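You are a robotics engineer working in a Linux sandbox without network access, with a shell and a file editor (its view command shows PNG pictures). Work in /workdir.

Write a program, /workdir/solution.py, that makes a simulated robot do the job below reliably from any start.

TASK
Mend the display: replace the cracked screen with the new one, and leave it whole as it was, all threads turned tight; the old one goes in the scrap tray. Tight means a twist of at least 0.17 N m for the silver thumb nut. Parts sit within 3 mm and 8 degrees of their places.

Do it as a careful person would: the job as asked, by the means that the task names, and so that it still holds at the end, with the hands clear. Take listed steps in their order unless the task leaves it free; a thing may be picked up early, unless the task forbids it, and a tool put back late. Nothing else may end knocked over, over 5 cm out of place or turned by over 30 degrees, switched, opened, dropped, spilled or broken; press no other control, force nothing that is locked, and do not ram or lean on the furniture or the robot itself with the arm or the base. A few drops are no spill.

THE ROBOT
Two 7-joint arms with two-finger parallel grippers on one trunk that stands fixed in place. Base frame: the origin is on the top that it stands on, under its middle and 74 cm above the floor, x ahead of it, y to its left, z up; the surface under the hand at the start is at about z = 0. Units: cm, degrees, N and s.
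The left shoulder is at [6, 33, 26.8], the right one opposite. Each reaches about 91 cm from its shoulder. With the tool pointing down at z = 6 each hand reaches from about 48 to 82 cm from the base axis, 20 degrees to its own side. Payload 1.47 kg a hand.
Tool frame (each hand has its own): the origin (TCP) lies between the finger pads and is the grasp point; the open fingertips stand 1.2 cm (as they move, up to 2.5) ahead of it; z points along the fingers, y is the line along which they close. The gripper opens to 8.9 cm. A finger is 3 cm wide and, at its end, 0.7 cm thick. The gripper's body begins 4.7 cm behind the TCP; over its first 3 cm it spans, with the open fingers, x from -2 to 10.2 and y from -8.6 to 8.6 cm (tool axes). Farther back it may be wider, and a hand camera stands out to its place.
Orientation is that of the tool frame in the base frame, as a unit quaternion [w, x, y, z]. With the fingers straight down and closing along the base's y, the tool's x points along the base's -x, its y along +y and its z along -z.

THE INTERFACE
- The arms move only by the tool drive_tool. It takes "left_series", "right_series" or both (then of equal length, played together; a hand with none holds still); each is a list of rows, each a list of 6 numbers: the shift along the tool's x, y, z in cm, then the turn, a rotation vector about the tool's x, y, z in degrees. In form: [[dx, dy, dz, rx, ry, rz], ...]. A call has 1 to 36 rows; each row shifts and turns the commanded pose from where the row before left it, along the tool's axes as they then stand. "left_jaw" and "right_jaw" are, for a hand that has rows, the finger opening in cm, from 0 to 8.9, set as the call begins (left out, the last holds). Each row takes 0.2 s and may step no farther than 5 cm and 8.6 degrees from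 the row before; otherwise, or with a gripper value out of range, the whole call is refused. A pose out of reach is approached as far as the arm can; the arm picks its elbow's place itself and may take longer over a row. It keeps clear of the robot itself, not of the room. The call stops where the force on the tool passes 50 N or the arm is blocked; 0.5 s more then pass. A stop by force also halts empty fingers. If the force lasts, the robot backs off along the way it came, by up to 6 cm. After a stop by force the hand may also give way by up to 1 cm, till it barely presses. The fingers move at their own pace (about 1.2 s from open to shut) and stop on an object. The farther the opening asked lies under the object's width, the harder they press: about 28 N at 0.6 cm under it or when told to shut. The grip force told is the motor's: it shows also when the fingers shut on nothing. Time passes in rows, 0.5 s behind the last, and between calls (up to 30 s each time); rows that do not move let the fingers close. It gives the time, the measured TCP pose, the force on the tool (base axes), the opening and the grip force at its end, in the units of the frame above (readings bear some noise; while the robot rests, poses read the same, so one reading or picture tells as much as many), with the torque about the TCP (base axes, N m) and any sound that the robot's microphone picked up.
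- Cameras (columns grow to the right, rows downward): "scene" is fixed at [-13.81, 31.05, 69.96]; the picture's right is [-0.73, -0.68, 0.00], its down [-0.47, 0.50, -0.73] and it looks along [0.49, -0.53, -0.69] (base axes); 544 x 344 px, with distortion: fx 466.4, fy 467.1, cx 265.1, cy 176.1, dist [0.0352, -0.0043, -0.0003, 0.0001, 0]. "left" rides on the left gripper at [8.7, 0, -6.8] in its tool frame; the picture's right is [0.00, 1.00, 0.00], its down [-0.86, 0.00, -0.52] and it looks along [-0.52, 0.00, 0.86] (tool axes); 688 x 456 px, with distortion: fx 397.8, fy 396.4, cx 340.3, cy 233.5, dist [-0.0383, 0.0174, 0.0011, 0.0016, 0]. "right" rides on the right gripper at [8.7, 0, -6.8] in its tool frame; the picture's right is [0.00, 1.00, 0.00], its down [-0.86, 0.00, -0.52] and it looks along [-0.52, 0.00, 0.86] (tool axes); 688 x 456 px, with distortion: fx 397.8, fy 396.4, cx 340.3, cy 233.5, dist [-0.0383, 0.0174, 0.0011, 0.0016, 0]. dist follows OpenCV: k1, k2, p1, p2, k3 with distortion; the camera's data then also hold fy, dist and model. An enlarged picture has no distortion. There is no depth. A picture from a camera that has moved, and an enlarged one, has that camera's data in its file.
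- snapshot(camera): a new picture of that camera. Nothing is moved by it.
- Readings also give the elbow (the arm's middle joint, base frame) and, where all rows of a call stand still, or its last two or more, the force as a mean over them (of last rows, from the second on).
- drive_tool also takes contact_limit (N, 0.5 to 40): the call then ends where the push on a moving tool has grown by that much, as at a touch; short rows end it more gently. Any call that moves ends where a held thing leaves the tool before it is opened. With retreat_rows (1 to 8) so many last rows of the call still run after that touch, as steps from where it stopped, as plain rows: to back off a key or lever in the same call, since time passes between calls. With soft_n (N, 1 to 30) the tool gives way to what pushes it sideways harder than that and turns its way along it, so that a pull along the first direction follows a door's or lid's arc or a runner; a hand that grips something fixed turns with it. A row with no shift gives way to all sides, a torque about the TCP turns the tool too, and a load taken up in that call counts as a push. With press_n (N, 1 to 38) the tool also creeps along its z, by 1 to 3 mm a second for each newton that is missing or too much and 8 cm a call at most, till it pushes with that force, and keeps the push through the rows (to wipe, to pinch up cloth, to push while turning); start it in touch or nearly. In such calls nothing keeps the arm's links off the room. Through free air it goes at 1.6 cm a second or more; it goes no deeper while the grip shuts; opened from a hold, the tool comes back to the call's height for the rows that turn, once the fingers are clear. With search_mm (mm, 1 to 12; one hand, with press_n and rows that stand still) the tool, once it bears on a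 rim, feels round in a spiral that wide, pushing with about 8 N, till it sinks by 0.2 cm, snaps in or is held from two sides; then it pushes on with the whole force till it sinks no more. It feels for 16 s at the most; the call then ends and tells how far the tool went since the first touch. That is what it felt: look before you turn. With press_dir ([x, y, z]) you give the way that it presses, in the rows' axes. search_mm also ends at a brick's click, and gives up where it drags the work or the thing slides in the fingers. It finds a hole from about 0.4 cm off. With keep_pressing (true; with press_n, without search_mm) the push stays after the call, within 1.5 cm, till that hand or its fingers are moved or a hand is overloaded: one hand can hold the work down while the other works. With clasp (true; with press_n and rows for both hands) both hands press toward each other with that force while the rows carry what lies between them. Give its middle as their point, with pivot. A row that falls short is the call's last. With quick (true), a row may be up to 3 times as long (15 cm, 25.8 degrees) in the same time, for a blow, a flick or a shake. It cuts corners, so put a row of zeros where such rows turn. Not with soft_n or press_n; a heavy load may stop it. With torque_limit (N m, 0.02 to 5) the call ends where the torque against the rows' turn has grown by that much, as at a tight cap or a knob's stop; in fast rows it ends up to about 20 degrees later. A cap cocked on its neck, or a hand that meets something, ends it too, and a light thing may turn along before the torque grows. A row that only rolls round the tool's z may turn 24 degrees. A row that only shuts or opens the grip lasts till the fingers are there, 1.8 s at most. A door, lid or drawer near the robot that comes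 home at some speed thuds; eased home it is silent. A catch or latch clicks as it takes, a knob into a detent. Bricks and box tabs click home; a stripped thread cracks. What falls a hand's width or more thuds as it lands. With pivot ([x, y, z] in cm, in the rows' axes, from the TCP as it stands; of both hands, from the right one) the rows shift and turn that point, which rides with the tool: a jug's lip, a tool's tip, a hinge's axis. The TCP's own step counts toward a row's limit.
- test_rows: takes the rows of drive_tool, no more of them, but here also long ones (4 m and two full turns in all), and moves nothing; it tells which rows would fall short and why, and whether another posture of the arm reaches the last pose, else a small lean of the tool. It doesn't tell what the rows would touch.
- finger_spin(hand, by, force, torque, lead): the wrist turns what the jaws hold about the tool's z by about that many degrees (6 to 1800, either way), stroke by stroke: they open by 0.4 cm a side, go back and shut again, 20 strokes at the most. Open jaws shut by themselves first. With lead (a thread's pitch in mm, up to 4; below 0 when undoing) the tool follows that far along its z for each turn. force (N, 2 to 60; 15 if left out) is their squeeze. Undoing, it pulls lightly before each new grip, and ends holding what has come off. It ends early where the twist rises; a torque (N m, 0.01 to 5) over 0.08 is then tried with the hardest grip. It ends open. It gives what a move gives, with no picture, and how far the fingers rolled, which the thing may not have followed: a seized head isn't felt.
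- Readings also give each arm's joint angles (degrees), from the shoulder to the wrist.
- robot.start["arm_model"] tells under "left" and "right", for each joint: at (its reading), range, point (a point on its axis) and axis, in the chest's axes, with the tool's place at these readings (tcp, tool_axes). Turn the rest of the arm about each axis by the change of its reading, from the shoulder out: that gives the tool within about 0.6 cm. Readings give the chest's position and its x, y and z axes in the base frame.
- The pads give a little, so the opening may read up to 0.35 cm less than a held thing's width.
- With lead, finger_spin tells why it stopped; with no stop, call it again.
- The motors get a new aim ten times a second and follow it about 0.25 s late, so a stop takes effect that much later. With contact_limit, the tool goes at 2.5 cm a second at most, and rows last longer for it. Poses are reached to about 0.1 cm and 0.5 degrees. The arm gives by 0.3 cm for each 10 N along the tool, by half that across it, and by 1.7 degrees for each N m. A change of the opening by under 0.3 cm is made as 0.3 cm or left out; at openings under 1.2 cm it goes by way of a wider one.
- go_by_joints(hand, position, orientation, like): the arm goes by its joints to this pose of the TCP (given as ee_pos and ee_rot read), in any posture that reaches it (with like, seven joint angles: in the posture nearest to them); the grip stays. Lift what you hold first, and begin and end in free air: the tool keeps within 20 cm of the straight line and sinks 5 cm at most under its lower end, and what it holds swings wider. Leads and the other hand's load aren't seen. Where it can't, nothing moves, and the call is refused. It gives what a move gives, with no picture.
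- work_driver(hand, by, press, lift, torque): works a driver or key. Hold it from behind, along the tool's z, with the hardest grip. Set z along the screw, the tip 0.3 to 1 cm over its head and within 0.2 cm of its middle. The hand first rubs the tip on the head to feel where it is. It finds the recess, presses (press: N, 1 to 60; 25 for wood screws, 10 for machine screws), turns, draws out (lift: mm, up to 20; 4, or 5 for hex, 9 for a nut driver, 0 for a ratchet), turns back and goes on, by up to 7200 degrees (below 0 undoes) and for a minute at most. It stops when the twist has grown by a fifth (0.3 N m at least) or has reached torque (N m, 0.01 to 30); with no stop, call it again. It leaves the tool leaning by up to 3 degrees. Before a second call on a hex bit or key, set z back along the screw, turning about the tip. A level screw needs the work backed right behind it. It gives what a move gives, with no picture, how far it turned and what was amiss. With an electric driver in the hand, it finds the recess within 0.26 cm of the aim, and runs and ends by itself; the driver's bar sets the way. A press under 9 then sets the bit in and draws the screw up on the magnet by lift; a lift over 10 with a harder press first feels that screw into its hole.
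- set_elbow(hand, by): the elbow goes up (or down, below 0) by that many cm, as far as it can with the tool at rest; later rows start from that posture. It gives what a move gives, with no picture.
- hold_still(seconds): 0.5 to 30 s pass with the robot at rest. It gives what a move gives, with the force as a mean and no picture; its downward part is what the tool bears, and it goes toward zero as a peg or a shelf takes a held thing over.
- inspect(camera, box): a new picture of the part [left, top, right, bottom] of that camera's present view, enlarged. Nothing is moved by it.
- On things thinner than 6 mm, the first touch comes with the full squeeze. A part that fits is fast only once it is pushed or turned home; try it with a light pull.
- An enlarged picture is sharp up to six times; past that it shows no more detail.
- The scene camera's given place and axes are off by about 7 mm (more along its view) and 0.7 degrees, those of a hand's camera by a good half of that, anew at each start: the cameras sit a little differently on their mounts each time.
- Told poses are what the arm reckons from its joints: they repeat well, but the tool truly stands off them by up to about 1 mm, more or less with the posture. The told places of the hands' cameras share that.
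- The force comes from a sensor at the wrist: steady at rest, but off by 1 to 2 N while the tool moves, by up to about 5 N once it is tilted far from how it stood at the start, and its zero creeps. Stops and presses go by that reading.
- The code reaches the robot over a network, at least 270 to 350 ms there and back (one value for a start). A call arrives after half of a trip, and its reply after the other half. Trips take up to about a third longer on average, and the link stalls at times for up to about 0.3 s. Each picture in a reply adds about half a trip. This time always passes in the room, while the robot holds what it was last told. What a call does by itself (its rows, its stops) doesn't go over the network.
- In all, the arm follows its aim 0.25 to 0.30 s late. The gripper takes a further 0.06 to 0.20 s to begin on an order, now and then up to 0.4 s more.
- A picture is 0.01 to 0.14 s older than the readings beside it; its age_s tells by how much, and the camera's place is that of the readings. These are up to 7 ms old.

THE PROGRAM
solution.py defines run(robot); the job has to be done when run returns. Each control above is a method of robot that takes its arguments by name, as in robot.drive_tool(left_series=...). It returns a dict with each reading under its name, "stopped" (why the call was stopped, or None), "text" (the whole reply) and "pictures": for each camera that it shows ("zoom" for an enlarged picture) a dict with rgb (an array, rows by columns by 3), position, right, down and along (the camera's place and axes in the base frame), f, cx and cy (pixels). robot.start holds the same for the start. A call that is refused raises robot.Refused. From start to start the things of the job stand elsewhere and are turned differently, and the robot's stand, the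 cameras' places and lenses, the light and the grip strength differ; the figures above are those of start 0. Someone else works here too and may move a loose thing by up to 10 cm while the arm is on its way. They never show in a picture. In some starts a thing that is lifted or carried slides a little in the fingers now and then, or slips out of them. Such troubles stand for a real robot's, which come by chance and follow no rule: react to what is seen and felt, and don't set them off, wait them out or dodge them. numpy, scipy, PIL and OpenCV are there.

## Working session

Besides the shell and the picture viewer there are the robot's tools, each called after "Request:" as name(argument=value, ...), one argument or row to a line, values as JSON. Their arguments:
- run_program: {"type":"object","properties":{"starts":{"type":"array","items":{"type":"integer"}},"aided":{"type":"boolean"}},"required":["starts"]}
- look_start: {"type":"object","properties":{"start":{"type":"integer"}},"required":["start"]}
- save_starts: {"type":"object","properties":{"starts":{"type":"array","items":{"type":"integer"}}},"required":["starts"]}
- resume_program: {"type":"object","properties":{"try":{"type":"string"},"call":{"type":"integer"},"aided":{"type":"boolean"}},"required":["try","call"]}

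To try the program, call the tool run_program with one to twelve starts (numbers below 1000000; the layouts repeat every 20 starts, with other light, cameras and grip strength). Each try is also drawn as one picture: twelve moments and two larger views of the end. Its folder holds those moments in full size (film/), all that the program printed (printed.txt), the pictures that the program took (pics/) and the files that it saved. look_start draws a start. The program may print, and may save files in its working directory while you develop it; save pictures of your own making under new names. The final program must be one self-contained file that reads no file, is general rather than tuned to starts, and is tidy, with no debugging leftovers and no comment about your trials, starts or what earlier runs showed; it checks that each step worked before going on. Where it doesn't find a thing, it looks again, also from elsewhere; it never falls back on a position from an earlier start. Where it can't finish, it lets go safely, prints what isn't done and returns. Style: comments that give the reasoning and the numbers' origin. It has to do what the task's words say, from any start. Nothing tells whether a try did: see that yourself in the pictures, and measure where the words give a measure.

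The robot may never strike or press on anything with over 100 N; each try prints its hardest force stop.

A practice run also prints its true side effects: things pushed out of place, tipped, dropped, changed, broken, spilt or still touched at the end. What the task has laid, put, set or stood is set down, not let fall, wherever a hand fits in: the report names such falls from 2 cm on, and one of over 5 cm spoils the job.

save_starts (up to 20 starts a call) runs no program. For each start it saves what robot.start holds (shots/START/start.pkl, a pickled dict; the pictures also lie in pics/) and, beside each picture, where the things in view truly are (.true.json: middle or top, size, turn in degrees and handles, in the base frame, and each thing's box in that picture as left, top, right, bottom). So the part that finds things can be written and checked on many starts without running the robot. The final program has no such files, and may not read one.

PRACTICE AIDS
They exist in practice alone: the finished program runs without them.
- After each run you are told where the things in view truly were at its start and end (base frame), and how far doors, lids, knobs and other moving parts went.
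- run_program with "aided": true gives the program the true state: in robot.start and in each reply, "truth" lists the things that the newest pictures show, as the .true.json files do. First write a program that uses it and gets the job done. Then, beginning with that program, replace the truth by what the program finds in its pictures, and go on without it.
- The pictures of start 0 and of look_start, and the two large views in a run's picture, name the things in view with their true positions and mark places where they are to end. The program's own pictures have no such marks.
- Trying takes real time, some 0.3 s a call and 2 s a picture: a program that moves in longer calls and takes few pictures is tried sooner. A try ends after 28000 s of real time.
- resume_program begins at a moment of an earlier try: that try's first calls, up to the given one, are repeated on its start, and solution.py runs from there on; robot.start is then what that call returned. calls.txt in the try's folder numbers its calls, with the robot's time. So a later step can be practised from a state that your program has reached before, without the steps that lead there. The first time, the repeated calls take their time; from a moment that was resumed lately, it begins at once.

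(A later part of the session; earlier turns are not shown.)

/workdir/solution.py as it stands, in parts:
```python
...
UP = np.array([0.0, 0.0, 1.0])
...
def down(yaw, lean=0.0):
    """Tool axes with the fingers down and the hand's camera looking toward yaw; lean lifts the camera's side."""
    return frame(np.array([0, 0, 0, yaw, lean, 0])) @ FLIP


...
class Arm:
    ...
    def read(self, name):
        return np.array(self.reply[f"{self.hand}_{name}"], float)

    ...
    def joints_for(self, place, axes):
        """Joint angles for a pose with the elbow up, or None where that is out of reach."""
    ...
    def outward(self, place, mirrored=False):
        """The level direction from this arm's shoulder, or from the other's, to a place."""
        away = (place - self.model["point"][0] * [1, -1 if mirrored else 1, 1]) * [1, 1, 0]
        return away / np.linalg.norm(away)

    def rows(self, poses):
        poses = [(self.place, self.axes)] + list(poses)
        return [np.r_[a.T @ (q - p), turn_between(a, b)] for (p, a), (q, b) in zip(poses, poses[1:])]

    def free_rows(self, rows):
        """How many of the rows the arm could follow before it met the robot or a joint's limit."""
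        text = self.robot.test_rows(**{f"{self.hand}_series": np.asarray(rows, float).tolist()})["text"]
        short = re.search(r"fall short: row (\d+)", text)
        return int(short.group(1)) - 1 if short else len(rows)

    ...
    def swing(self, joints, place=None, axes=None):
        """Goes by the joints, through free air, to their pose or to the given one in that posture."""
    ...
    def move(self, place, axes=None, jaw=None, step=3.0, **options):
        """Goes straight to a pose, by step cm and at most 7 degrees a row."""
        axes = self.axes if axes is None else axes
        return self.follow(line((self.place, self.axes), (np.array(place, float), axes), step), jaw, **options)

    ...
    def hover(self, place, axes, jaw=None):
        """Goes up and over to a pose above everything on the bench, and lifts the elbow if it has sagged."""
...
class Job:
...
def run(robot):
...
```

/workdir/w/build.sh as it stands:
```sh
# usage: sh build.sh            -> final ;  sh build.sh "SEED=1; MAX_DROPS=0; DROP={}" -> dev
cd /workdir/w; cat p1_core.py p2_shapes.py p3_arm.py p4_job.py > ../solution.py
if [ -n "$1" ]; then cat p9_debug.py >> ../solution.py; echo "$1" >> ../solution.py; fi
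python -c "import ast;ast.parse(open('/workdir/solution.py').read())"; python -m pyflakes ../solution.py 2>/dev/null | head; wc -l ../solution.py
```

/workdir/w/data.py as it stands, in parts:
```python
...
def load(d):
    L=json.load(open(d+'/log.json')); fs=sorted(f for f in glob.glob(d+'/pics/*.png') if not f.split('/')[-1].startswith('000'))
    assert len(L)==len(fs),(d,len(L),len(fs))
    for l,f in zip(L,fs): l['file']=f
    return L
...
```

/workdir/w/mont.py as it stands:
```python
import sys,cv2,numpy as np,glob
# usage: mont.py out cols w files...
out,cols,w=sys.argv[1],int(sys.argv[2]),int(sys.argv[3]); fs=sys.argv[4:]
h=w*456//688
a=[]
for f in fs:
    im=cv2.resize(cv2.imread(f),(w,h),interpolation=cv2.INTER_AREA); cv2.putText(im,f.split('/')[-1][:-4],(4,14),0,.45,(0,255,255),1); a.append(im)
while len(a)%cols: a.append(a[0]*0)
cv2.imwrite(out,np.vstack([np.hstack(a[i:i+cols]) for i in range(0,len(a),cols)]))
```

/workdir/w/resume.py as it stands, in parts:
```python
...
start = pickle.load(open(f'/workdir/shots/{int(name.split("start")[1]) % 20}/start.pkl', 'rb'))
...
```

Request:
run_program(
  starts=[100,101,102,103,104,105,106,107,108,109,110,111],
)

```text
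start 100: the program ran to its end; ended at 724 s after 336 calls; force stops 0; side effects: none; picture: runs/058_start100/film.png
truly, at the start (base frame, cm): new screen middle [25.5, 5.5, 1.6], turned -87.0 degrees; clear cover window middle [28.0, -14.0, 3.2], turned -90.0 degrees; black front bezel middle [28.0, -14.0, 3.8], turned -90.0 degrees; silver thumb nut middle [28.0, -8.4, 4.9], turned -90.0 degrees; silver thumb nut middle [28.0, -19.6, 4.9], turned -90.0 degrees; cracked screen middle [28.0, -14.0, 2.6], turned -90.0 degrees; scrap tray top [31.5, -34.0, 0.4], turned -90.0 degrees; display leaflet middle [59.6, -19.3, 13.3], turned -95.0 degrees; scrap tray middle [31.5, -34.0, 1.1], turned -90.0 degrees; panel back case middle [28.0, -14.0, 2.9], turned -90.0 degrees; black stop cap middle [41.5, 22.5, 0.9], turned -90.0 degrees; yellow die spring middle [35.5, 22.5, 1.9], turned -90.0 degrees; pilot punch middle [28.9, 20.6, 1.8], turned -90.0 degrees; square punch middle [28.9, 24.6, 1.8], turned -90.0 degrees; yellow die spring middle [35.5, 29.0, 1.9], turned -90.0 degrees; window punch middle [28.9, 29.2, 1.8], turned -90.0 degrees
truly, at the end (base frame, cm): new screen middle [28.0, -14.0, 2.6], turned -90.0 degrees; clear cover window middle [28.0, -14.0, 3.2], turned -90.0 degrees; black front bezel middle [28.0, -14.0, 3.8], turned -90.0 degrees; silver thumb nut middle [28.0, -8.4, 4.9], turned -12.0 degrees; silver thumb nut middle [27.9, -19.6, 4.9], turned -21.0 degrees; cracked screen middle [29.5, -33.3, 0.8], turned 0.0 degrees; scrap tray top [31.5, -34.0, 0.4], turned -90.0 degrees; display leaflet middle [59.6, -19.3, 13.3], turned -95.0 degrees; panel back case middle [28.0, -14.0, 2.9], turned -90.0 degrees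; scrap tray middle [31.5, -34.0, 1.1], turned -90.0 degrees
The display is mended.

start 101: the program ran to its end; ended at 1849 s after 1365 calls; force stops 0; side effects: none; picture: runs/058_start101/film.png
truly, at the start (base frame, cm): new screen middle [20.5, 5.5, 1.6], turned -87.0 degrees; clear cover window middle [23.0, -14.0, 3.2], turned -90.0 degrees; black front bezel middle [23.0, -14.0, 3.8], turned -90.0 degrees; silver thumb nut middle [23.0, -8.4, 4.9], turned -90.0 degrees; silver thumb nut middle [23.0, -19.6, 4.9], turned -90.0 degrees; cracked screen middle [23.0, -14.0, 2.6], turned -90.0 degrees; scrap tray top [26.5, -34.0, 0.4], turned -90.0 degrees; display leaflet middle [50.3, -22.9, 13.3], turned -97.0 degrees; scrap tray middle [26.5, -34.0, 1.1], turned -90.0 degrees; panel back case middle [23.0, -14.0, 2.9], turned -90.0 degrees
truly, at the end (base frame, cm): new screen middle [20.4, 5.5, 1.6], turned -87.0 degrees; clear cover window middle [27.5, 5.3, 1.4], turned -90.0 degrees; black front bezel middle [35.1, 5.3, 1.6], turned -90.0 degrees; silver thumb nut middle [30.9, -8.1, 0.8], turned 24.0 degrees; silver thumb nut middle [31.0, -19.4, 0.8], turned 23.0 degrees; cracked screen middle [15.9, -21.8, 0.4], turned -82.0 degrees; scrap tray top [26.5, -34.1, 0.4], turned -90.0 degrees; panel back case middle [23.0, -14.0, 2.9], turned -90.0 degrees; scrap tray middle [26.5, -34.1, 1.1], turned -90.0 degrees; display leaflet middle [50.3, -22.9, 13.3], turned -97.0 degrees
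cracked screen: it slipped out of the fingers; trying again
cracked screen: there was no room for the fingers; trying again
cracked screen: there was no room for the fingers; trying again
cracked screen: there was no room for the fingers; trying again
cracked screen: it lies where the fingers can't take it; trying again
cracked screen: it lies where the fingers can't take it; trying again
cracked screen: it lies where the fingers can't take it; trying again
cracked screen: it lies where the fingers can't take it; trying again
cracked screen: it lies where the fingers can't take it; trying again
cracked screen: it lies where the fingers can't take it; trying again
cracked screen: it lies where the fingers can't take it; trying again
cracked screen: it lies where the fingers can't take it; trying again
cracked screen: it lies where the fingers can't take it; trying again
cracked screen: it lies where the fingers can't take it; trying again
cracked screen: it lies where the fingers can't take it; trying again
Stopped: no attempt with the cracked screen worked. Not done: put the cracked screen in the scrap tray; fit the new screen, the window and the bezel; put on the nuts and tighten them.

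start 102: the program ran to its end; ended at 1145 s after 582 calls; force stops 0; side effects: none; picture: runs/058_start102/film.png
truly, at the start (base frame, cm): new screen middle [25.5, 0.5, 1.6], turned -87.0 degrees; clear cover window middle [28.0, -19.0, 3.2], turned -90.0 degrees; black front bezel middle [28.0, -19.0, 3.8], turned -90.0 degrees; silver thumb nut middle [28.0, -13.4, 4.9], turned -90.0 degrees; silver thumb nut middle [28.0, -24.6, 4.9], turned -90.0 degrees; cracked screen middle [28.0, -19.0, 2.6], turned -90.0 degrees; scrap tray top [31.5, -39.0, 0.4], turned -90.0 degrees; scrap tray middle [31.5, -39.0, 1.1], turned -90.0 degrees; panel back case middle [28.0, -19.0, 2.9], turned -90.0 degrees; display leaflet middle [56.4, -24.3, 13.3], turned -87.0 degrees; black stop cap middle [41.5, 17.5, 0.9], turned -90.0 degrees; pilot punch middle [28.9, 15.6, 1.8], turned -90.0 degrees; black stop cap middle [41.5, 24.0, 0.9], turned -90.0 degrees; steel dowel middle [23.9, 17.6, 2.0], turned -90.0 degrees
truly, at the end (base frame, cm): new screen middle [28.0, -19.0, 2.6], turned -90.0 degrees; clear cover window middle [27.9, -19.0, 3.2], turned -91.0 degrees; black front bezel middle [28.1, -19.0, 3.8], turned -91.0 degrees; silver thumb nut middle [28.1, -13.4, 4.9], turned -22.0 degrees; silver thumb nut middle [28.0, -24.6, 4.9], turned -9.0 degrees; cracked screen middle [31.7, -38.8, 0.8], turned 0.0 degrees; scrap tray top [31.5, -39.0, 0.4], turned -90.0 degrees; display leaflet middle [56.4, -24.3, 13.3], turned -87.0 degrees; panel back case middle [28.0, -19.0, 2.9], turned -90.0 degrees; scrap tray middle [31.5, -39.0, 1.1], turned -90.0 degrees; pilot punch middle [28.9, 15.6, 1.8], turned -90.0 degrees; yellow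 die spring middle [35.5, 17.5, 1.9], turned -90.0 degrees
cracked screen: it slipped out of the fingers; trying again
second nut: it is not where it was; trying again
The display is mended.

start 103: the program ran to its end; ended at 763 s after 380 calls; force stops 0; side effects: none; picture: runs/058_start103/film.png
truly, at the start (base frame, cm): new screen middle [20.5, 5.5, 1.6], turned -87.0 degrees; clear cover window middle [23.0, -14.0, 3.2], turned -90.0 degrees; black front bezel middle [23.0, -14.0, 3.8], turned -90.0 degrees; silver thumb nut middle [23.0, -8.4, 4.9], turned -90.0 degrees; silver thumb nut middle [23.0, -19.6, 4.9], turned -90.0 degrees; cracked screen middle [23.0, -14.0, 2.6], turned -90.0 degrees; scrap tray top [26.5, -34.0, 0.4], turned -90.0 degrees; scrap tray middle [26.5, -34.0, 1.1], turned -90.0 degrees; display leaflet middle [54.0, -22.9, 13.3], turned -98.0 degrees; panel back case middle [23.0, -14.0, 2.9], turned -90.0 degrees; black stop cap middle [36.5, 22.5, 0.9], turned -90.0 degrees; yellow die spring middle [30.5, 22.5, 1.9], turned -90.0 degrees; pilot punch middle [23.9, 20.6, 1.8], turned -90.0 degrees
truly, at the end (base frame, cm): new screen middle [23.1, -14.0, 2.6], turned -90.0 degrees; clear cover window middle [23.1, -14.0, 3.2], turned -91.0 degrees; black front bezel middle [23.1, -14.0, 3.8], turned -91.0 degrees; silver thumb nut middle [23.1, -8.4, 4.9], turned -9.0 degrees; silver thumb nut middle [23.0, -19.6, 4.9], turned -3.0 degrees; cracked screen middle [26.8, -33.9, 0.8], turned 0.0 degrees; scrap tray top [26.5, -34.0, 0.4], turned -90.0 degrees; display leaflet middle [54.0, -22.9, 13.3], turned -98.0 degrees; panel back case middle [23.0, -14.0, 2.9], turned -90.0 degrees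; scrap tray middle [26.5, -34.0, 1.1], turned -90.0 degrees
first nut: it is not where it was; trying again
The display is mended.

start 104: the program ran to its end; ended at 713 s after 347 calls; force stops 0; side effects: none; picture: runs/058_start104/film.png
truly, at the start (base frame, cm): new screen middle [20.5, 5.5, 1.6], turned -87.0 degrees; clear cover window middle [23.0, -14.0, 3.2], turned -90.0 degrees; black front bezel middle [23.0, -14.0, 3.8], turned -90.0 degrees; silver thumb nut middle [23.0, -8.4, 4.9], turned -90.0 degrees; silver thumb nut middle [23.0, -19.6, 4.9], turned -90.0 degrees; cracked screen middle [23.0, -14.0, 2.6], turned -90.0 degrees; scrap tray top [26.5, -34.0, 0.4], turned -90.0 degrees; scrap tray middle [26.5, -34.0, 1.1], turned -90.0 degrees; display leaflet middle [55.3, -21.0, 13.3], turned -96.0 degrees; panel back case middle [23.0, -14.0, 2.9], turned -90.0 degrees; black stop cap middle [36.5, 22.5, 0.9], turned -90.0 degrees; yellow die spring middle [30.5, 22.5, 1.9], turned -90.0 degrees; pilot punch middle [23.9, 20.6, 1.8], turned -90.0 degrees; square punch middle [23.9, 24.6, 1.8], turned -90.0 degrees
truly, at the end (base frame, cm): new screen middle [23.1, -13.9, 2.6], turned -90.0 degrees; clear cover window middle [23.1, -14.0, 3.2], turned -90.0 degrees; black front bezel middle [23.1, -13.9, 3.8], turned -90.0 degrees; silver thumb nut middle [23.1, -8.4, 4.9], turned -6.0 degrees; silver thumb nut middle [23.0, -19.6, 4.9], turned -28.0 degrees; cracked screen middle [26.9, -33.9, 0.8], turned 0.0 degrees; scrap tray top [26.5, -34.0, 0.4], turned -90.0 degrees; display leaflet middle [55.3, -21.0, 13.3], turned -96.0 degrees; panel back case middle [23.0, -14.0, 2.9], turned -90.0 degrees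; scrap tray middle [26.5, -34.0, 1.1], turned -90.0 degrees
The display is mended.

start 105: the program ran to its end; ended at 886 s after 432 calls; force stops 0; side effects: none; picture: runs/058_start105/film.png
truly, at the start (base frame, cm): new screen middle [25.5, -4.5, 1.6], turned -87.0 degrees; clear cover window middle [28.0, -24.0, 3.2], turned -90.0 degrees; black front bezel middle [28.0, -24.0, 3.8], turned -90.0 degrees; silver thumb nut middle [28.0, -18.4, 4.9], turned -90.0 degrees; silver thumb nut middle [28.0, -29.6, 4.9], turned -90.0 degrees; cracked screen middle [28.0, -24.0, 2.6], turned -90.0 degrees; scrap tray top [31.5, -44.0, 0.4], turned -90.0 degrees; display leaflet middle [58.6, -11.9, 13.3], turned -81.0 degrees; scrap tray middle [31.5, -44.0, 1.1], turned -90.0 degrees; pilot punch middle [28.9, 10.6, 1.8], turned -90.0 degrees; yellow die spring middle [35.5, 12.5, 1.9], turned -90.0 degrees; black stop cap middle [41.5, 12.5, 0.9], turned -90.0 degrees; panel back case middle [28.0, -24.0, 2.9], turned -90.0 degrees; square punch middle [28.9, 14.6, 1.8], turned -90.0 degrees; steel dowel middle [23.9, 12.6, 2.0], turned -90.0 degrees; yellow die spring middle [35.5, 19.0, 1.9], turned -90.0 degrees
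truly, at the end (base frame, cm): new screen middle [28.0, -24.0, 2.6], turned -91.0 degrees; clear cover window middle [28.0, -24.1, 3.2], turned -90.0 degrees; black front bezel middle [28.0, -24.0, 3.8], turned -90.0 degrees; silver thumb nut middle [28.1, -18.4, 4.9], turned -9.0 degrees; silver thumb nut middle [27.9, -29.6, 4.9], turned -9.0 degrees; cracked screen middle [31.7, -44.0, 0.8], turned 0.0 degrees; scrap tray top [31.5, -44.0, 0.4], turned -90.0 degrees; display leaflet middle [58.6, -11.9, 13.3], turned -81.0 degrees; panel back case middle [28.0, -24.0, 2.9], turned -91.0 degrees; pilot punch middle [28.9, 10.6, 1.8], turned -90.0 degrees; yellow die spring middle [35.5, 12.5, 1.9], turned -90.0 degrees; black stop cap middle [41.5, 12.5, 0.9], turned -90.0 degrees; square punch middle [28.9, 14.6, 1.8], turned -90.0 degrees; steel dowel middle [23.9, 12.6, 2.0], turned -90.0 degrees; scrap tray middle [31.5, -44.0, 1.1], turned -90.0 degrees
cracked screen: it slipped out of the fingers; trying again
The display is mended.

start 106: the program ran to its end; ended at 886 s after 446 calls; force stops 0; side effects: none; picture: runs/058_start106/film.png
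truly, at the start (base frame, cm): new screen middle [20.5, 5.5, 1.6], turned -87.0 degrees; clear cover window middle [23.0, -14.0, 3.2], turned -90.0 degrees; black front bezel middle [23.0, -14.0, 3.8], turned -90.0 degrees; silver thumb nut middle [23.0, -8.4, 4.9], turned -90.0 degrees; silver thumb nut middle [23.0, -19.6, 4.9], turned -90.0 degrees; cracked screen middle [23.0, -14.0, 2.6], turned -90.0 degrees; scrap tray top [26.5, -34.0, 0.4], turned -90.0 degrees; display leaflet middle [50.9, -8.3, 13.3], turned -96.0 degrees; scrap tray middle [26.5, -34.0, 1.1], turned -90.0 degrees; panel back case middle [23.0, -14.0, 2.9], turned -90.0 degrees; black stop cap middle [36.5, 22.5, 0.9], turned -90.0 degrees; yellow die spring middle [30.5, 22.5, 1.9], turned -90.0 degrees; pilot punch middle [23.9, 20.6, 1.8], turned -90.0 degrees
truly, at the end (base frame, cm): new screen middle [23.0, -13.9, 2.6], turned -91.0 degrees; clear cover window middle [23.1, -14.0, 3.2], turned -91.0 degrees; black front bezel middle [23.1, -14.0, 3.8], turned -91.0 degrees; silver thumb nut middle [23.1, -8.4, 4.9], turned -7.0 degrees; silver thumb nut middle [22.9, -19.6, 4.9], turned -7.0 degrees; cracked screen middle [26.4, -34.0, 0.8], turned 0.0 degrees; scrap tray top [26.5, -33.9, 0.4], turned -90.0 degrees; display leaflet middle [50.9, -8.3, 13.3], turned -96.0 degrees; panel back case middle [23.0, -14.0, 2.9], turned -91.0 degrees; scrap tray middle [26.5, -33.9, 1.1], turned -90.0 degrees
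cracked screen: it slipped out of the fingers; trying again
cracked screen: it slipped out of the fingers; trying again
The display is mended.

start 107: the program ran to its end; ended at 691 s after 335 calls; force stops 0; side effects: none; picture: runs/058_start107/film.png
truly, at the start (base frame, cm): new screen middle [20.5, 5.5, 1.6], turned -87.0 degrees; clear cover window middle [23.0, -14.0, 3.2], turned -90.0 degrees; black front bezel middle [23.0, -14.0, 3.8], turned -90.0 degrees; silver thumb nut middle [23.0, -8.4, 4.9], turned -90.0 degrees; silver thumb nut middle [23.0, -19.6, 4.9], turned -90.0 degrees; cracked screen middle [23.0, -14.0, 2.6], turned -90.0 degrees; scrap tray top [26.5, -34.0, 0.4], turned -90.0 degrees; display leaflet middle [53.8, -12.3, 13.3], turned -81.0 degrees; scrap tray middle [26.5, -34.0, 1.1], turned -90.0 degrees; panel back case middle [23.0, -14.0, 2.9], turned -90.0 degrees; black stop cap middle [36.5, 22.5, 0.9], turned -90.0 degrees; yellow die spring middle [30.5, 22.5, 1.9], turned -90.0 degrees; pilot punch middle [23.9, 20.6, 1.8], turned -90.0 degrees
truly, at the end (base frame, cm): new screen middle [22.9, -14.1, 2.6], turned -90.0 degrees; clear cover window middle [22.9, -14.1, 3.2], turned -90.0 degrees; black front bezel middle [22.9, -14.1, 3.8], turned -90.0 degrees; silver thumb nut middle [23.0, -8.4, 4.9], turned -9.0 degrees; silver thumb nut middle [23.0, -19.6, 4.9], turned -6.0 degrees; cracked screen middle [26.7, -34.0, 0.8], turned 0.0 degrees; scrap tray top [26.5, -34.0, 0.4], turned -90.0 degrees; display leaflet middle [53.8, -12.3, 13.3], turned -81.0 degrees; panel back case middle [23.0, -14.0, 2.9], turned -90.0 degrees; scrap tray middle [26.5, -34.0, 1.1], turned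 -90.0 degrees
The display is mended.

start 108: the program ran to its end; ended at 402 s after 195 calls; force stops 0; side effects: none; picture: runs/058_start108/film.png
truly, at the start (base frame, cm): new screen middle [20.5, -4.5, 1.6], turned -87.0 degrees; clear cover window middle [23.0, -24.0, 3.2], turned -90.0 degrees; black front bezel middle [23.0, -24.0, 3.8], turned -90.0 degrees; silver thumb nut middle [23.0, -18.4, 4.9], turned -90.0 degrees; silver thumb nut middle [23.0, -29.6, 4.9], turned -90.0 degrees; cracked screen middle [23.0, -24.0, 2.6], turned -90.0 degrees; scrap tray top [26.5, -44.0, 0.4], turned -90.0 degrees; display leaflet middle [48.5, -12.4, 13.3], turned -93.0 degrees; black stop cap middle [36.5, 12.5, 0.9], turned -90.0 degrees; yellow die spring middle [30.5, 12.5, 1.9], turned -90.0 degrees; black stop cap middle [36.5, 19.0, 0.9], turned -90.0 degrees; pilot punch middle [23.9, 10.6, 1.8], turned -90.0 degrees; square punch middle [23.9, 14.6, 1.8], turned -90.0 degrees; scrap tray middle [26.5, -44.0, 1.1], turned -90.0 degrees; panel back case middle [23.0, -24.0, 2.9], turned -90.0 degrees; punching die leaflet middle [53.9, 35.5, 13.3], turned -90.0 degrees
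truly, at the end (base frame, cm): new screen middle [20.5, -4.5, 1.6], turned -87.0 degrees; clear cover window middle [27.8, -4.5, 1.4], turned -90.0 degrees; black front bezel middle [35.4, -4.6, 1.6], turned -90.0 degrees; silver thumb nut middle [31.1, -18.0, 0.8], turned 23.0 degrees; silver thumb nut middle [31.1, -21.6, 0.8], turned -112.0 degrees; cracked screen middle [26.6, -44.0, 0.8], turned 0.0 degrees; scrap tray top [26.5, -44.0, 0.4], turned -90.0 degrees; scrap tray middle [26.5, -44.0, 1.1], turned -90.0 degrees; panel back case middle [23.1, -24.0, 2.9], turned -90.0 degrees; yellow die spring middle [30.5, 12.5, 1.9], turned -90.0 degrees; square punch middle [23.9, 14.6, 1.8], turned -90.0 degrees; pilot punch middle [23.9, 10.6, 1.8], turned -90.0 degrees; black stop cap middle [36.5, 12.5, 0.9], turned -90.0 degrees; black stop cap middle [36.5, 19.0, 0.9], turned -90.0 degrees; display leaflet middle [48.5, -12.4, 13.3], turned -93.0 degrees; punching die leaflet middle [53.9, 35.5, 13.3], turned -90.0 degrees
Stopped: it found no way there; nothing moved. Not done: put the cracked screen in the scrap tray; fit the new screen, the window and the bezel; put on the nuts and tighten them.

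start 109: the program ran to its end; ended at 720 s after 341 calls; force stops 0; side effects: none; picture: runs/058_start109/film.png
truly, at the start (base frame, cm): new screen middle [20.5, 5.5, 1.6], turned -87.0 degrees; clear cover window middle [23.0, -14.0, 3.2], turned -90.0 degrees; black front bezel middle [23.0, -14.0, 3.8], turned -90.0 degrees; silver thumb nut middle [23.0, -8.4, 4.9], turned -90.0 degrees; silver thumb nut middle [23.0, -19.6, 4.9], turned -90.0 degrees; cracked screen middle [23.0, -14.0, 2.6], turned -90.0 degrees; scrap tray top [26.5, -34.0, 0.4], turned -90.0 degrees; display leaflet middle [49.5, -25.3, 13.3], turned -94.0 degrees; scrap tray middle [26.5, -34.0, 1.1], turned -90.0 degrees; black stop cap middle [36.5, 22.5, 0.9], turned -90.0 degrees; yellow die spring middle [30.5, 22.5, 1.9], turned -90.0 degrees; panel back case middle [23.0, -14.0, 2.9], turned -90.0 degrees; pilot punch middle [23.9, 20.6, 1.8], turned -90.0 degrees; black stop cap middle [36.5, 29.0, 0.9], turned -90.0 degrees; yellow die spring middle [30.5, 29.0, 1.9], turned -90.0 degrees; square punch middle [23.9, 24.6, 1.8], turned -90.0 degrees
truly, at the end (base frame, cm): new screen middle [23.1, -13.9, 2.6], turned -91.0 degrees; clear cover window middle [23.0, -14.0, 3.2], turned -90.0 degrees; black front bezel middle [23.0, -14.0, 3.8], turned -90.0 degrees; silver thumb nut middle [23.1, -8.4, 4.9], turned -9.0 degrees; silver thumb nut middle [23.0, -19.6, 4.9], turned -9.0 degrees; cracked screen middle [26.8, -34.0, 0.8], turned 0.0 degrees; scrap tray top [26.5, -34.0, 0.4], turned -90.0 degrees; display leaflet middle [49.5, -25.3, 13.3], turned -94.0 degrees; panel back case middle [23.0, -14.0, 2.9], turned -90.0 degrees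; scrap tray middle [26.5, -34.0, 1.1], turned -90.0 degrees
The display is mended.

start 110: the program ran to its end; ended at 791 s after 374 calls; force stops 0; side effects: none; picture: runs/058_start110/film.png
truly, at the start (base frame, cm): new screen middle [20.5, 0.5, 1.6], turned -87.0 degrees; clear cover window middle [23.0, -19.0, 3.2], turned -90.0 degrees; black front bezel middle [23.0, -19.0, 3.8], turned -90.0 degrees; silver thumb nut middle [23.0, -13.4, 4.9], turned -90.0 degrees; silver thumb nut middle [23.0, -24.6, 4.9], turned -90.0 degrees; cracked screen middle [23.0, -19.0, 2.6], turned -90.0 degrees; scrap tray top [26.5, -39.0, 0.4], turned -90.0 degrees; display leaflet middle [55.6, -18.2, 13.3], turned -90.0 degrees; scrap tray middle [26.5, -39.0, 1.1], turned -90.0 degrees; panel back case middle [23.0, -19.0, 2.9], turned -90.0 degrees; black stop cap middle [36.5, 17.5, 0.9], turned -90.0 degrees; yellow die spring middle [30.5, 17.5, 1.9], turned -90.0 degrees; pilot punch middle [23.9, 15.6, 1.8], turned -90.0 degrees; black stop cap middle [36.5, 24.0, 0.9], turned -90.0 degrees; yellow die spring middle [30.5, 24.0, 1.9], turned -90.0 degrees; square punch middle [23.9, 19.6, 1.8], turned -90.0 degrees
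truly, at the end (base frame, cm): new screen middle [23.0, -18.9, 2.6], turned -90.0 degrees; clear cover window middle [23.0, -19.0, 3.2], turned -90.0 degrees; black front bezel middle [23.0, -19.0, 3.8], turned -90.0 degrees; silver thumb nut middle [23.1, -13.4, 4.9], turned -9.0 degrees; silver thumb nut middle [23.0, -24.6, 4.9], turned -9.0 degrees; cracked screen middle [26.6, -39.0, 0.8], turned 0.0 degrees; scrap tray top [26.5, -39.0, 0.4], turned -90.0 degrees; display leaflet middle [55.6, -18.2, 13.3], turned -90.0 degrees; panel back case middle [23.0, -19.0, 2.9], turned -91.0 degrees; scrap tray middle [26.5, -39.0, 1.1], turned -90.0 degrees; yellow die spring middle [30.5, 17.5, 1.9], turned -90.0 degrees; black stop cap middle [36.5, 17.5, 0.9], turned -90.0 degrees; pilot punch middle [23.9, 15.6, 1.8], turned -90.0 degrees
The display is mended.

start 111: the program ran to its end; ended at 839 s after 398 calls; force stops 0; side effects: none; picture: runs/058_start111/film.png
truly, at the start (base frame, cm): new screen middle [25.5, 5.5, 1.6], turned -87.0 degrees; clear cover window middle [28.0, -14.0, 3.2], turned -90.0 degrees; black front bezel middle [28.0, -14.0, 3.8], turned -90.0 degrees; silver thumb nut middle [28.0, -8.4, 4.9], turned -90.0 degrees; silver thumb nut middle [28.0, -19.6, 4.9], turned -90.0 degrees; cracked screen middle [28.0, -14.0, 2.6], turned -90.0 degrees; scrap tray top [31.5, -34.0, 0.4], turned -90.0 degrees; display leaflet middle [57.4, -6.3, 13.3], turned -96.0 degrees; scrap tray middle [31.5, -34.0, 1.1], turned -90.0 degrees; panel back case middle [28.0, -14.0, 2.9], turned -90.0 degrees; black stop cap middle [41.5, 22.5, 0.9], turned -90.0 degrees; yellow die spring middle [35.5, 22.5, 1.9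], turned -90.0 degrees; pilot punch middle [28.9, 20.6, 1.8], turned -90.0 degrees; square punch middle [28.9, 24.6, 1.8], turned -90.0 degrees; black stop cap middle [41.5, 29.0, 0.9], turned -90.0 degrees; yellow die spring middle [35.5, 29.0, 1.9], turned -90.0 degrees
truly, at the end (base frame, cm): new screen middle [28.1, -13.9, 2.6], turned -90.0 degrees; clear cover window middle [28.1, -14.0, 3.2], turned -90.0 degrees; black front bezel middle [28.1, -13.9, 3.8], turned -90.0 degrees; silver thumb nut middle [28.1, -8.4, 4.9], turned -9.0 degrees; silver thumb nut middle [28.0, -19.6, 4.9], turned -7.0 degrees; cracked screen middle [30.3, -33.0, 0.8], turned 0.0 degrees; scrap tray top [31.5, -34.0, 0.4], turned -90.0 degrees; display leaflet middle [57.4, -6.3, 13.3], turned -96.0 degrees; panel back case middle [28.0, -14.0, 2.9], turned -90.0 degrees; scrap tray middle [31.5, -34.0, 1.1], turned -90.0 degrees
cracked screen: it slipped out of the fingers; trying again
The display is mended.
```

```bash
cd /workdir/runs; tail -n 8 058_start108/calls.txt; ls 058_start101/pics/*left.png | sed -n '17,30p' | tr '\n' ' '; sed -n '138,150p' 058_start101/calls.txt | tr '\n' ';'; cd ../w; P=$(ls ../runs/058_start101/pics/*left.png); python mont.py a.png 3 420 $(echo "$P" | sed -n '19p;23p;31p;39p;47p;57p')
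```

```text
187 382.2 s drive_tool
188 387.7 s drive_tool
189 394.1 s drive_tool
190 395.4 s drive_tool
191 397.4 s drive_tool
192 399.0 s drive_tool
193 399.3 s snapshot
194 401.0 s drive_tool
058_start101/pics/1044_left.png 058_start101/pics/1049_left.png 058_start101/pics/1087_left.png 058_start101/pics/1100_left.png 058_start101/pics/1106_left.png 058_start101/pics/1111_left.png 058_start101/pics/1120_left.png 058_start101/pics/1127_left.png 058_start101/pics/1133_left.png 058_start101/pics/1138_left.png 058_start101/pics/1177_left.png 058_start101/pics/1190_left.png 058_start101/pics/1196_left.png 058_start101/pics/1200_left.png 138 316.5 s drive_tool;139 316.9 s snapshot;140 317.9 s test_rows;141 319.4 s drive_tool;142 321.3 s drive_tool;143 323.0 s drive_tool;144 324.2 s drive_tool;145 325.7 s drive_tool;146 329.6 s drive_tool;147 331.0 s drive_tool;148 332.5 s drive_tool;149 333.8 s drive_tool;150 334.1 s test_rows;
```

View /workdir/w/a.png

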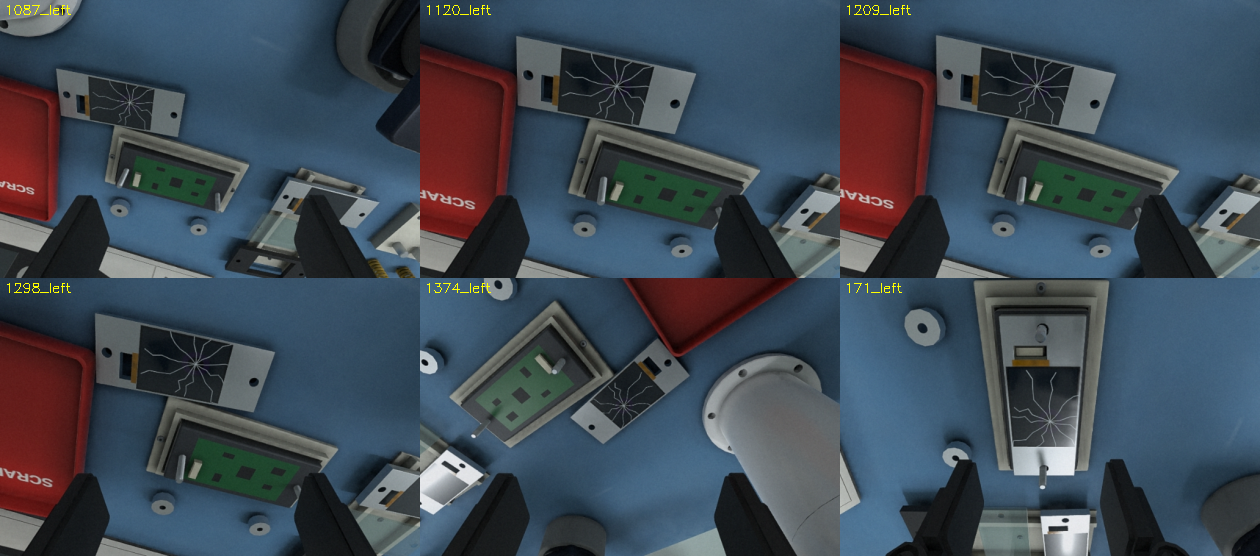

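```bash
cd /workdir/w; P=$(ls ../runs/058_start101/pics/*left.png | sort -t/ -k5 -n); python mont.py a.png 3 420 $(echo "$P" | sed -n '19p;24p;34p;42p;51p;59p'); sed -n '146,152p' ../runs/058_start101/calls.txt | tr '\n' ';'; for s in 102 105 106 111; do echo; echo $s; awk '{printf "%s:%s:%s ", $1, $2, substr($4,1,4)}' ../runs/058_start$s/calls.txt | tr ' ' '\n' | sed -n '136,156p' | tr '\n' ' '; done
```

```text
146 329.6 s drive_tool;147 331.0 s drive_tool;148 332.5 s drive_tool;149 333.8 s drive_tool;150 334.1 s test_rows;151 334.5 s test_rows;152 334.9 s test_rows;
102
136:318.0:snap 137:319.1:test 138:320.6:driv 139:322.5:driv 140:324.6:driv 141:326.0:driv 142:327.5:driv 143:331.8:driv 144:337.9:driv 145:339.3:driv 146:340.7:driv 147:342.4:driv 148:342.8:snap 149:343.7:test 150:347.8:driv 151:349.2:go_b 152:351.4:go_b 153:351.8:snap 154:352.4:test 155:356.0:driv 156:357.4:go_b 
105
136:316.0:test 137:317.5:driv 138:319.5:driv 139:321.3:driv 140:322.6:driv 141:324.1:driv 142:328.5:driv 143:334.7:driv 144:336.0:driv 145:337.5:driv 146:339.2:driv 147:339.5:snap 148:340.4:test 149:345.1:driv 150:346.5:go_b 151:348.9:go_b 152:349.2:snap 153:349.7:test 154:353.3:driv 155:354.6:go_b 156:354.9:snap 
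106
136:315.3:test 137:316.3:driv 138:316.6:snap 139:317.4:test 140:318.9:driv 141:320.7:driv 142:322.7:driv 143:323.9:driv 144:325.4:driv 145:329.8:driv 146:331.2:driv 147:332.7:driv 148:333.9:driv 149:334.2:test 150:334.6:test 151:334.9:test 152:335.2:test 153:335.6:test 154:336.0:test 155:339.0:driv 156:340.4:go_b 
111
136:321.9:snap 137:322.7:test 138:323.8:driv 139:324.2:snap 140:325.1:test 141:326.7:driv 142:328.6:driv 143:330.5:driv 144:331.9:driv 145:333.4:driv 146:335.4:driv 147:336.7:driv 148:338.2:driv 149:339.5:driv 150:339.9:test 151:340.3:test 152:343.4:driv 153:344.8:go_b 154:345.2:snap 155:345.8:test 156:346.1:test 
```

View /workdir/w/a.png

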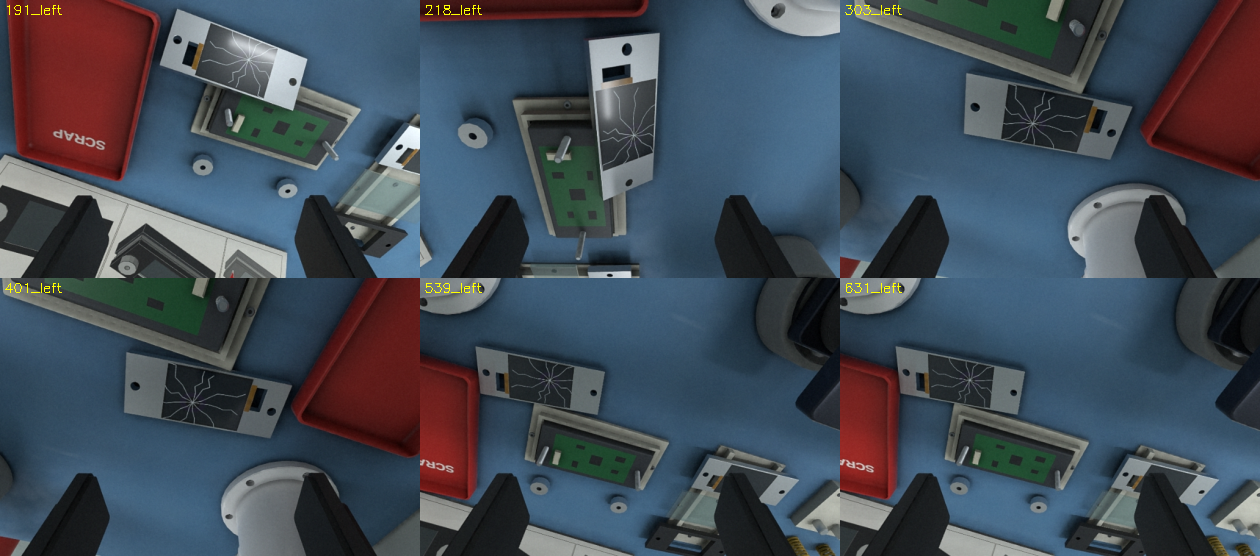

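```bash
cd /workdir/w; cat resume2.py; cat rec.txt; python - <<'E'
import pickle
s = pickle.load(open('/workdir/shots/8/start.pkl', 'rb'))
for h in ('left', 'right'): print(h, s['arm_model'][h]['point'][:3], s['arm_model'][h]['range'])
E
```

```text
# usage: python resume2.py "code" RUN:idx ...  -> writes solution.py for all these states, prints the calls to resume from
import sys, json, pickle, subprocess, numpy as np
code = sys.argv[1]; cases = []
def plain(x): return {k: plain(v) for k, v in x.items()} if isinstance(x, dict) else np.asarray(x).tolist()
for a in sys.argv[2:]:
    name, i = a.split(':'); j = json.load(open(f'/workdir/runs/{name}/log2.json')); st = j['states'][int(i)]
    start = pickle.load(open(f'/workdir/shots/{int(name.split("start")[1]) % 20}/start.pkl', 'rb'))
    t = [float(l.split()[1]) for l in open(f'/workdir/runs/{name}/calls.txt') if l.split()[0] == str(st['call'])][0]
    cases.append((t, st, j['lens'], {k: plain(start[k]) for k in ('arm_model', 'chest axes', 'chest position')}))
    print('resume', name, st['call'], st['part'], t)
subprocess.run(['sh', '/workdir/w/build.sh', 'SEED=1; MAX_DROPS=0; DROP={}'])
src = open('/workdir/w/resume.py').read()
body = src[src.index('def run(robot):'):src.index("''')")].replace('{{', '{').replace('}}', '}')
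body = body.replace('def run(robot):\n', "def run(robot):\n    _, ST, LENS, KEEP = min(CASES, key=lambda c: abs(c[0] - robot.start['t']))\n")
open('/workdir/solution.py', 'a').write(f'\nCASES, CODE = {cases!r}, {code!r}\n' + body)
arm.rise(HOVER); arm.hover([28, -8, 14], down(90)); arm.rise(33); arm.hover([38, -14, 33], down(180))
job.overview = arm.look(); job.leaflet = job.find_leaflet(); arm.hover([28, -8, 33], down(90))
goal = job.parking[part]
def step(arm, part):
    if not job.attempt: raise Trouble('resumed')
    job.take(arm, part); job.set_down(arm, part, goal); job.confirm(arm, part, goal); print('RECOVERED')
job.persist(step, arm, part)
left [[6.0, 33.0, 0.0], [6.0, 33.0, 0.0], [7.9, 31.11, 29.18]] [[-175.0, 175.0], [-116.0, 118.0], [-175.0, 175.0], [-3.0, 181.0], [-175.0, 175.0], [-95.0, 178.0], [-175.0, 175.0]]
right [[6.0, -33.0, 0.0], [6.0, -33.0, 0.0], [2.5, -23.6, 27.53]] [[-175.0, 175.0], [-116.0, 118.0], [-175.0, 175.0], [-3.0, 181.0], [-175.0, 175.0], [-95.0, 178.0], [-175.0, 175.0]]
```

```bash
cd /workdir/w; cat > probe.py <<'E'
# usage: python probe.py codefile layout -> solution.py = library + run(robot) with job built from the saved arm model
import sys, pickle, subprocess, numpy as np
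def plain(x): return {k: plain(v) for k, v in x.items()} if isinstance(x, dict) else np.asarray(x).tolist()
start = pickle.load(open(f'/workdir/shots/{sys.argv[2]}/start.pkl', 'rb'))
subprocess.run(['sh', '/workdir/w/build.sh'])
keep = {k: plain(start[k]) for k in ('arm_model', 'chest axes', 'chest position')}
code = ''.join('    ' + l for l in open(sys.argv[1]))
open('/workdir/solution.py', 'a').write(f'\n\ndef run(robot):\n    np.set_printoptions(precision=1, suppress=True, linewidth=200)\n    for k, v in {keep!r}.items(): robot.start.setdefault(k, v)\n    job = Job(robot)\n' + code + '\n')
E
cat > c1.txt <<'E'
R, L = job.right, job.left
print(R.place, R.read('joint angles'), L.place)
def park():
    try: R.swing([0, -22, 0, 78, 0, 100, R.read("joint angles")[6]]); print('parked'); return True
    except robot.Refused as e: print('refused', e, R.place, R.read('joint angles')); return False
if not park():
    R.move(R.place + 8 * UP)
    if not park():
        R.move(R.place + 8 * UP + 8 * R.outward(R.place)); park()
def chart(arm, home, xs, ys, yaws):
    for yaw in yaws:
        arm.hover(home, down(yaw), 5.9)
        print(arm.hand, 'yaw', yaw, 'least x at which the hand gets down to z=2.4, for y =', ys)
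        out = []
        for y in ys:
            a = np.array([home[0], y, 12.0]); ax = down(yaw)
            way = [(a, ax), (a - 9.6 * UP, ax)] + [(np.array([x, y, 2.4]), ax) for x in xs]
            n = arm.free_rows(arm.rows(way)) - 2
            out.append(xs[n - 1] if n > 0 else None)
        print(out)
chart(L, [30, -14, 12], list(range(29, 3, -1)), list(range(-44, 29, 4)), (90, 0, 180, 270))
L.hover([30, 15, 35], down(90))
p = np.array([32, -28, 28.]); R.swing(R.joints_for(p, down(90)), p, down(90))
chart(R, [32, -28, 12], list(range(29, 3, -1)), list(range(-52, -7, 4)), (90, 180))
E
python probe.py c1.txt 8
```

```text
1570 ../solution.py
```

Request:
resume_program(
  try="058_start108",
  call=194,
)

```text
start 108: the program ran to its end; ended at 484 s after 125 calls; force stops 0; side effects: none; picture: runs/059_start108/film.png
truly, at the start (base frame, cm): new screen middle [20.5, -4.5, 1.6], turned -87.0 degrees; clear cover window middle [23.0, -24.0, 3.2], turned -90.0 degrees; black front bezel middle [23.0, -24.0, 3.8], turned -90.0 degrees; silver thumb nut middle [23.0, -18.4, 4.9], turned -90.0 degrees; silver thumb nut middle [23.0, -29.6, 4.9], turned -90.0 degrees; cracked screen middle [23.0, -24.0, 2.6], turned -90.0 degrees; scrap tray top [26.5, -44.0, 0.4], turned -90.0 degrees; display leaflet middle [48.5, -12.4, 13.3], turned -93.0 degrees; black stop cap middle [36.5, 12.5, 0.9], turned -90.0 degrees; yellow die spring middle [30.5, 12.5, 1.9], turned -90.0 degrees; black stop cap middle [36.5, 19.0, 0.9], turned -90.0 degrees; pilot punch middle [23.9, 10.6, 1.8], turned -90.0 degrees; square punch middle [23.9, 14.6, 1.8], turned -90.0 degrees; scrap tray middle [26.5, -44.0, 1.1], turned -90.0 degrees; panel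 back case middle [23.0, -24.0, 2.9], turned -90.0 degrees; punching die leaflet middle [53.9, 35.5, 13.3], turned -90.0 degrees
truly, at the end (base frame, cm): new screen middle [20.5, -4.5, 1.6], turned -87.0 degrees; clear cover window middle [27.8, -4.5, 1.4], turned -90.0 degrees; black front bezel middle [35.4, -4.6, 1.6], turned -90.0 degrees; silver thumb nut middle [31.1, -18.0, 0.8], turned 23.0 degrees; silver thumb nut middle [31.1, -21.6, 0.8], turned -112.0 degrees; cracked screen middle [26.6, -44.0, 0.8], turned 0.0 degrees; scrap tray top [26.5, -44.0, 0.4], turned -90.0 degrees; panel back case middle [23.1, -24.0, 2.9], turned -90.0 degrees; scrap tray middle [26.5, -44.0, 1.1], turned -90.0 degrees; display leaflet middle [48.5, -12.4, 13.3], turned -93.0 degrees; yellow die spring middle [30.5, 12.5, 1.9], turned -90.0 degrees; square punch middle [23.9, 14.6, 1.8], turned -90.0 degrees; pilot punch middle [23.9, 10.6, 1.8], turned -90.0 degrees; black stop cap middle [36.5, 12.5, 0.9], turned -90.0 degrees; black stop cap middle [36.5, 19.0, 0.9], turned -90.0 degrees; punching die leaflet middle [53.9, 35.5, 13.3], turned -90.0 degrees
[ 26.4 -43.9  15.9] [-19.5 -48.3  -8.9 166.6  -7.5  61.5 -21.7] [30. 15. 35.]
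refused it found no way there; nothing moved [ 26.4 -43.9  15.9] [-19.5 -48.3  -8.9 166.6  -7.5  61.5 -21.7]
parked
left yaw 90 least x at which the hand gets down to z=2.4, for y = [-44, -40, -36, -32, -28, -24, -20, -16, -12, -8, -4, 0, 4, 8, 12, 16, 20, 24, 28]
[None, None, None, 22, 21, 16, 15, 9, 4, 4, 10, 11, 10, 5, 4, 16, 21, 24, 25]
left yaw 0 least x at which the hand gets down to z=2.4, for y = [-44, -40, -36, -32, -28, -24, -20, -16, -12, -8, -4, 0, 4, 8, 12, 16, 20, 24, 28]
[None, None, None, 24, 23, 16, 14, 9, 4, 6, 12, 13, 12, 6, 4, 16, 21, 24, 25]
left yaw 180 least x at which the hand gets down to z=2.4, for y = [-44, -40, -36, -32, -28, -24, -20, -16, -12, -8, -4, 0, 4, 8, 12, 16, 20, 24, 28]
[None, None, None, 19, 18, 16, 14, 9, 4, 6, 7, 8, 7, 6, 4, 16, 21, 24, 25]
left yaw 270 least x at which the hand gets down to z=2.4, for y = [-44, -40, -36, -32, -28, -24, -20, -16, -12, -8, -4, 0, 4, 8, 12, 16, 20, 24, 28]
[None, None, None, 22, 21, 16, 14, 9, 4, 5, 10, 11, 10, 4, 4, 16, 21, 24, 25]
right yaw 90 least x at which the hand gets down to z=2.4, for y = [-52, -48, -44, -40, -36, -32, -28, -24, -20, -16, -12, -8]
[4, 16, 20, 23, 24, 24, 24, 22, 20, 16, 4, 4]
right yaw 180 least x at which the hand gets down to z=2.4, for y = [-52, -48, -44, -40, -36, -32, -28, -24, -20, -16, -12, -8]
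[4, 16, 20, 23, 24, 24, 24, 22, 19, 11, 4, 6]
```

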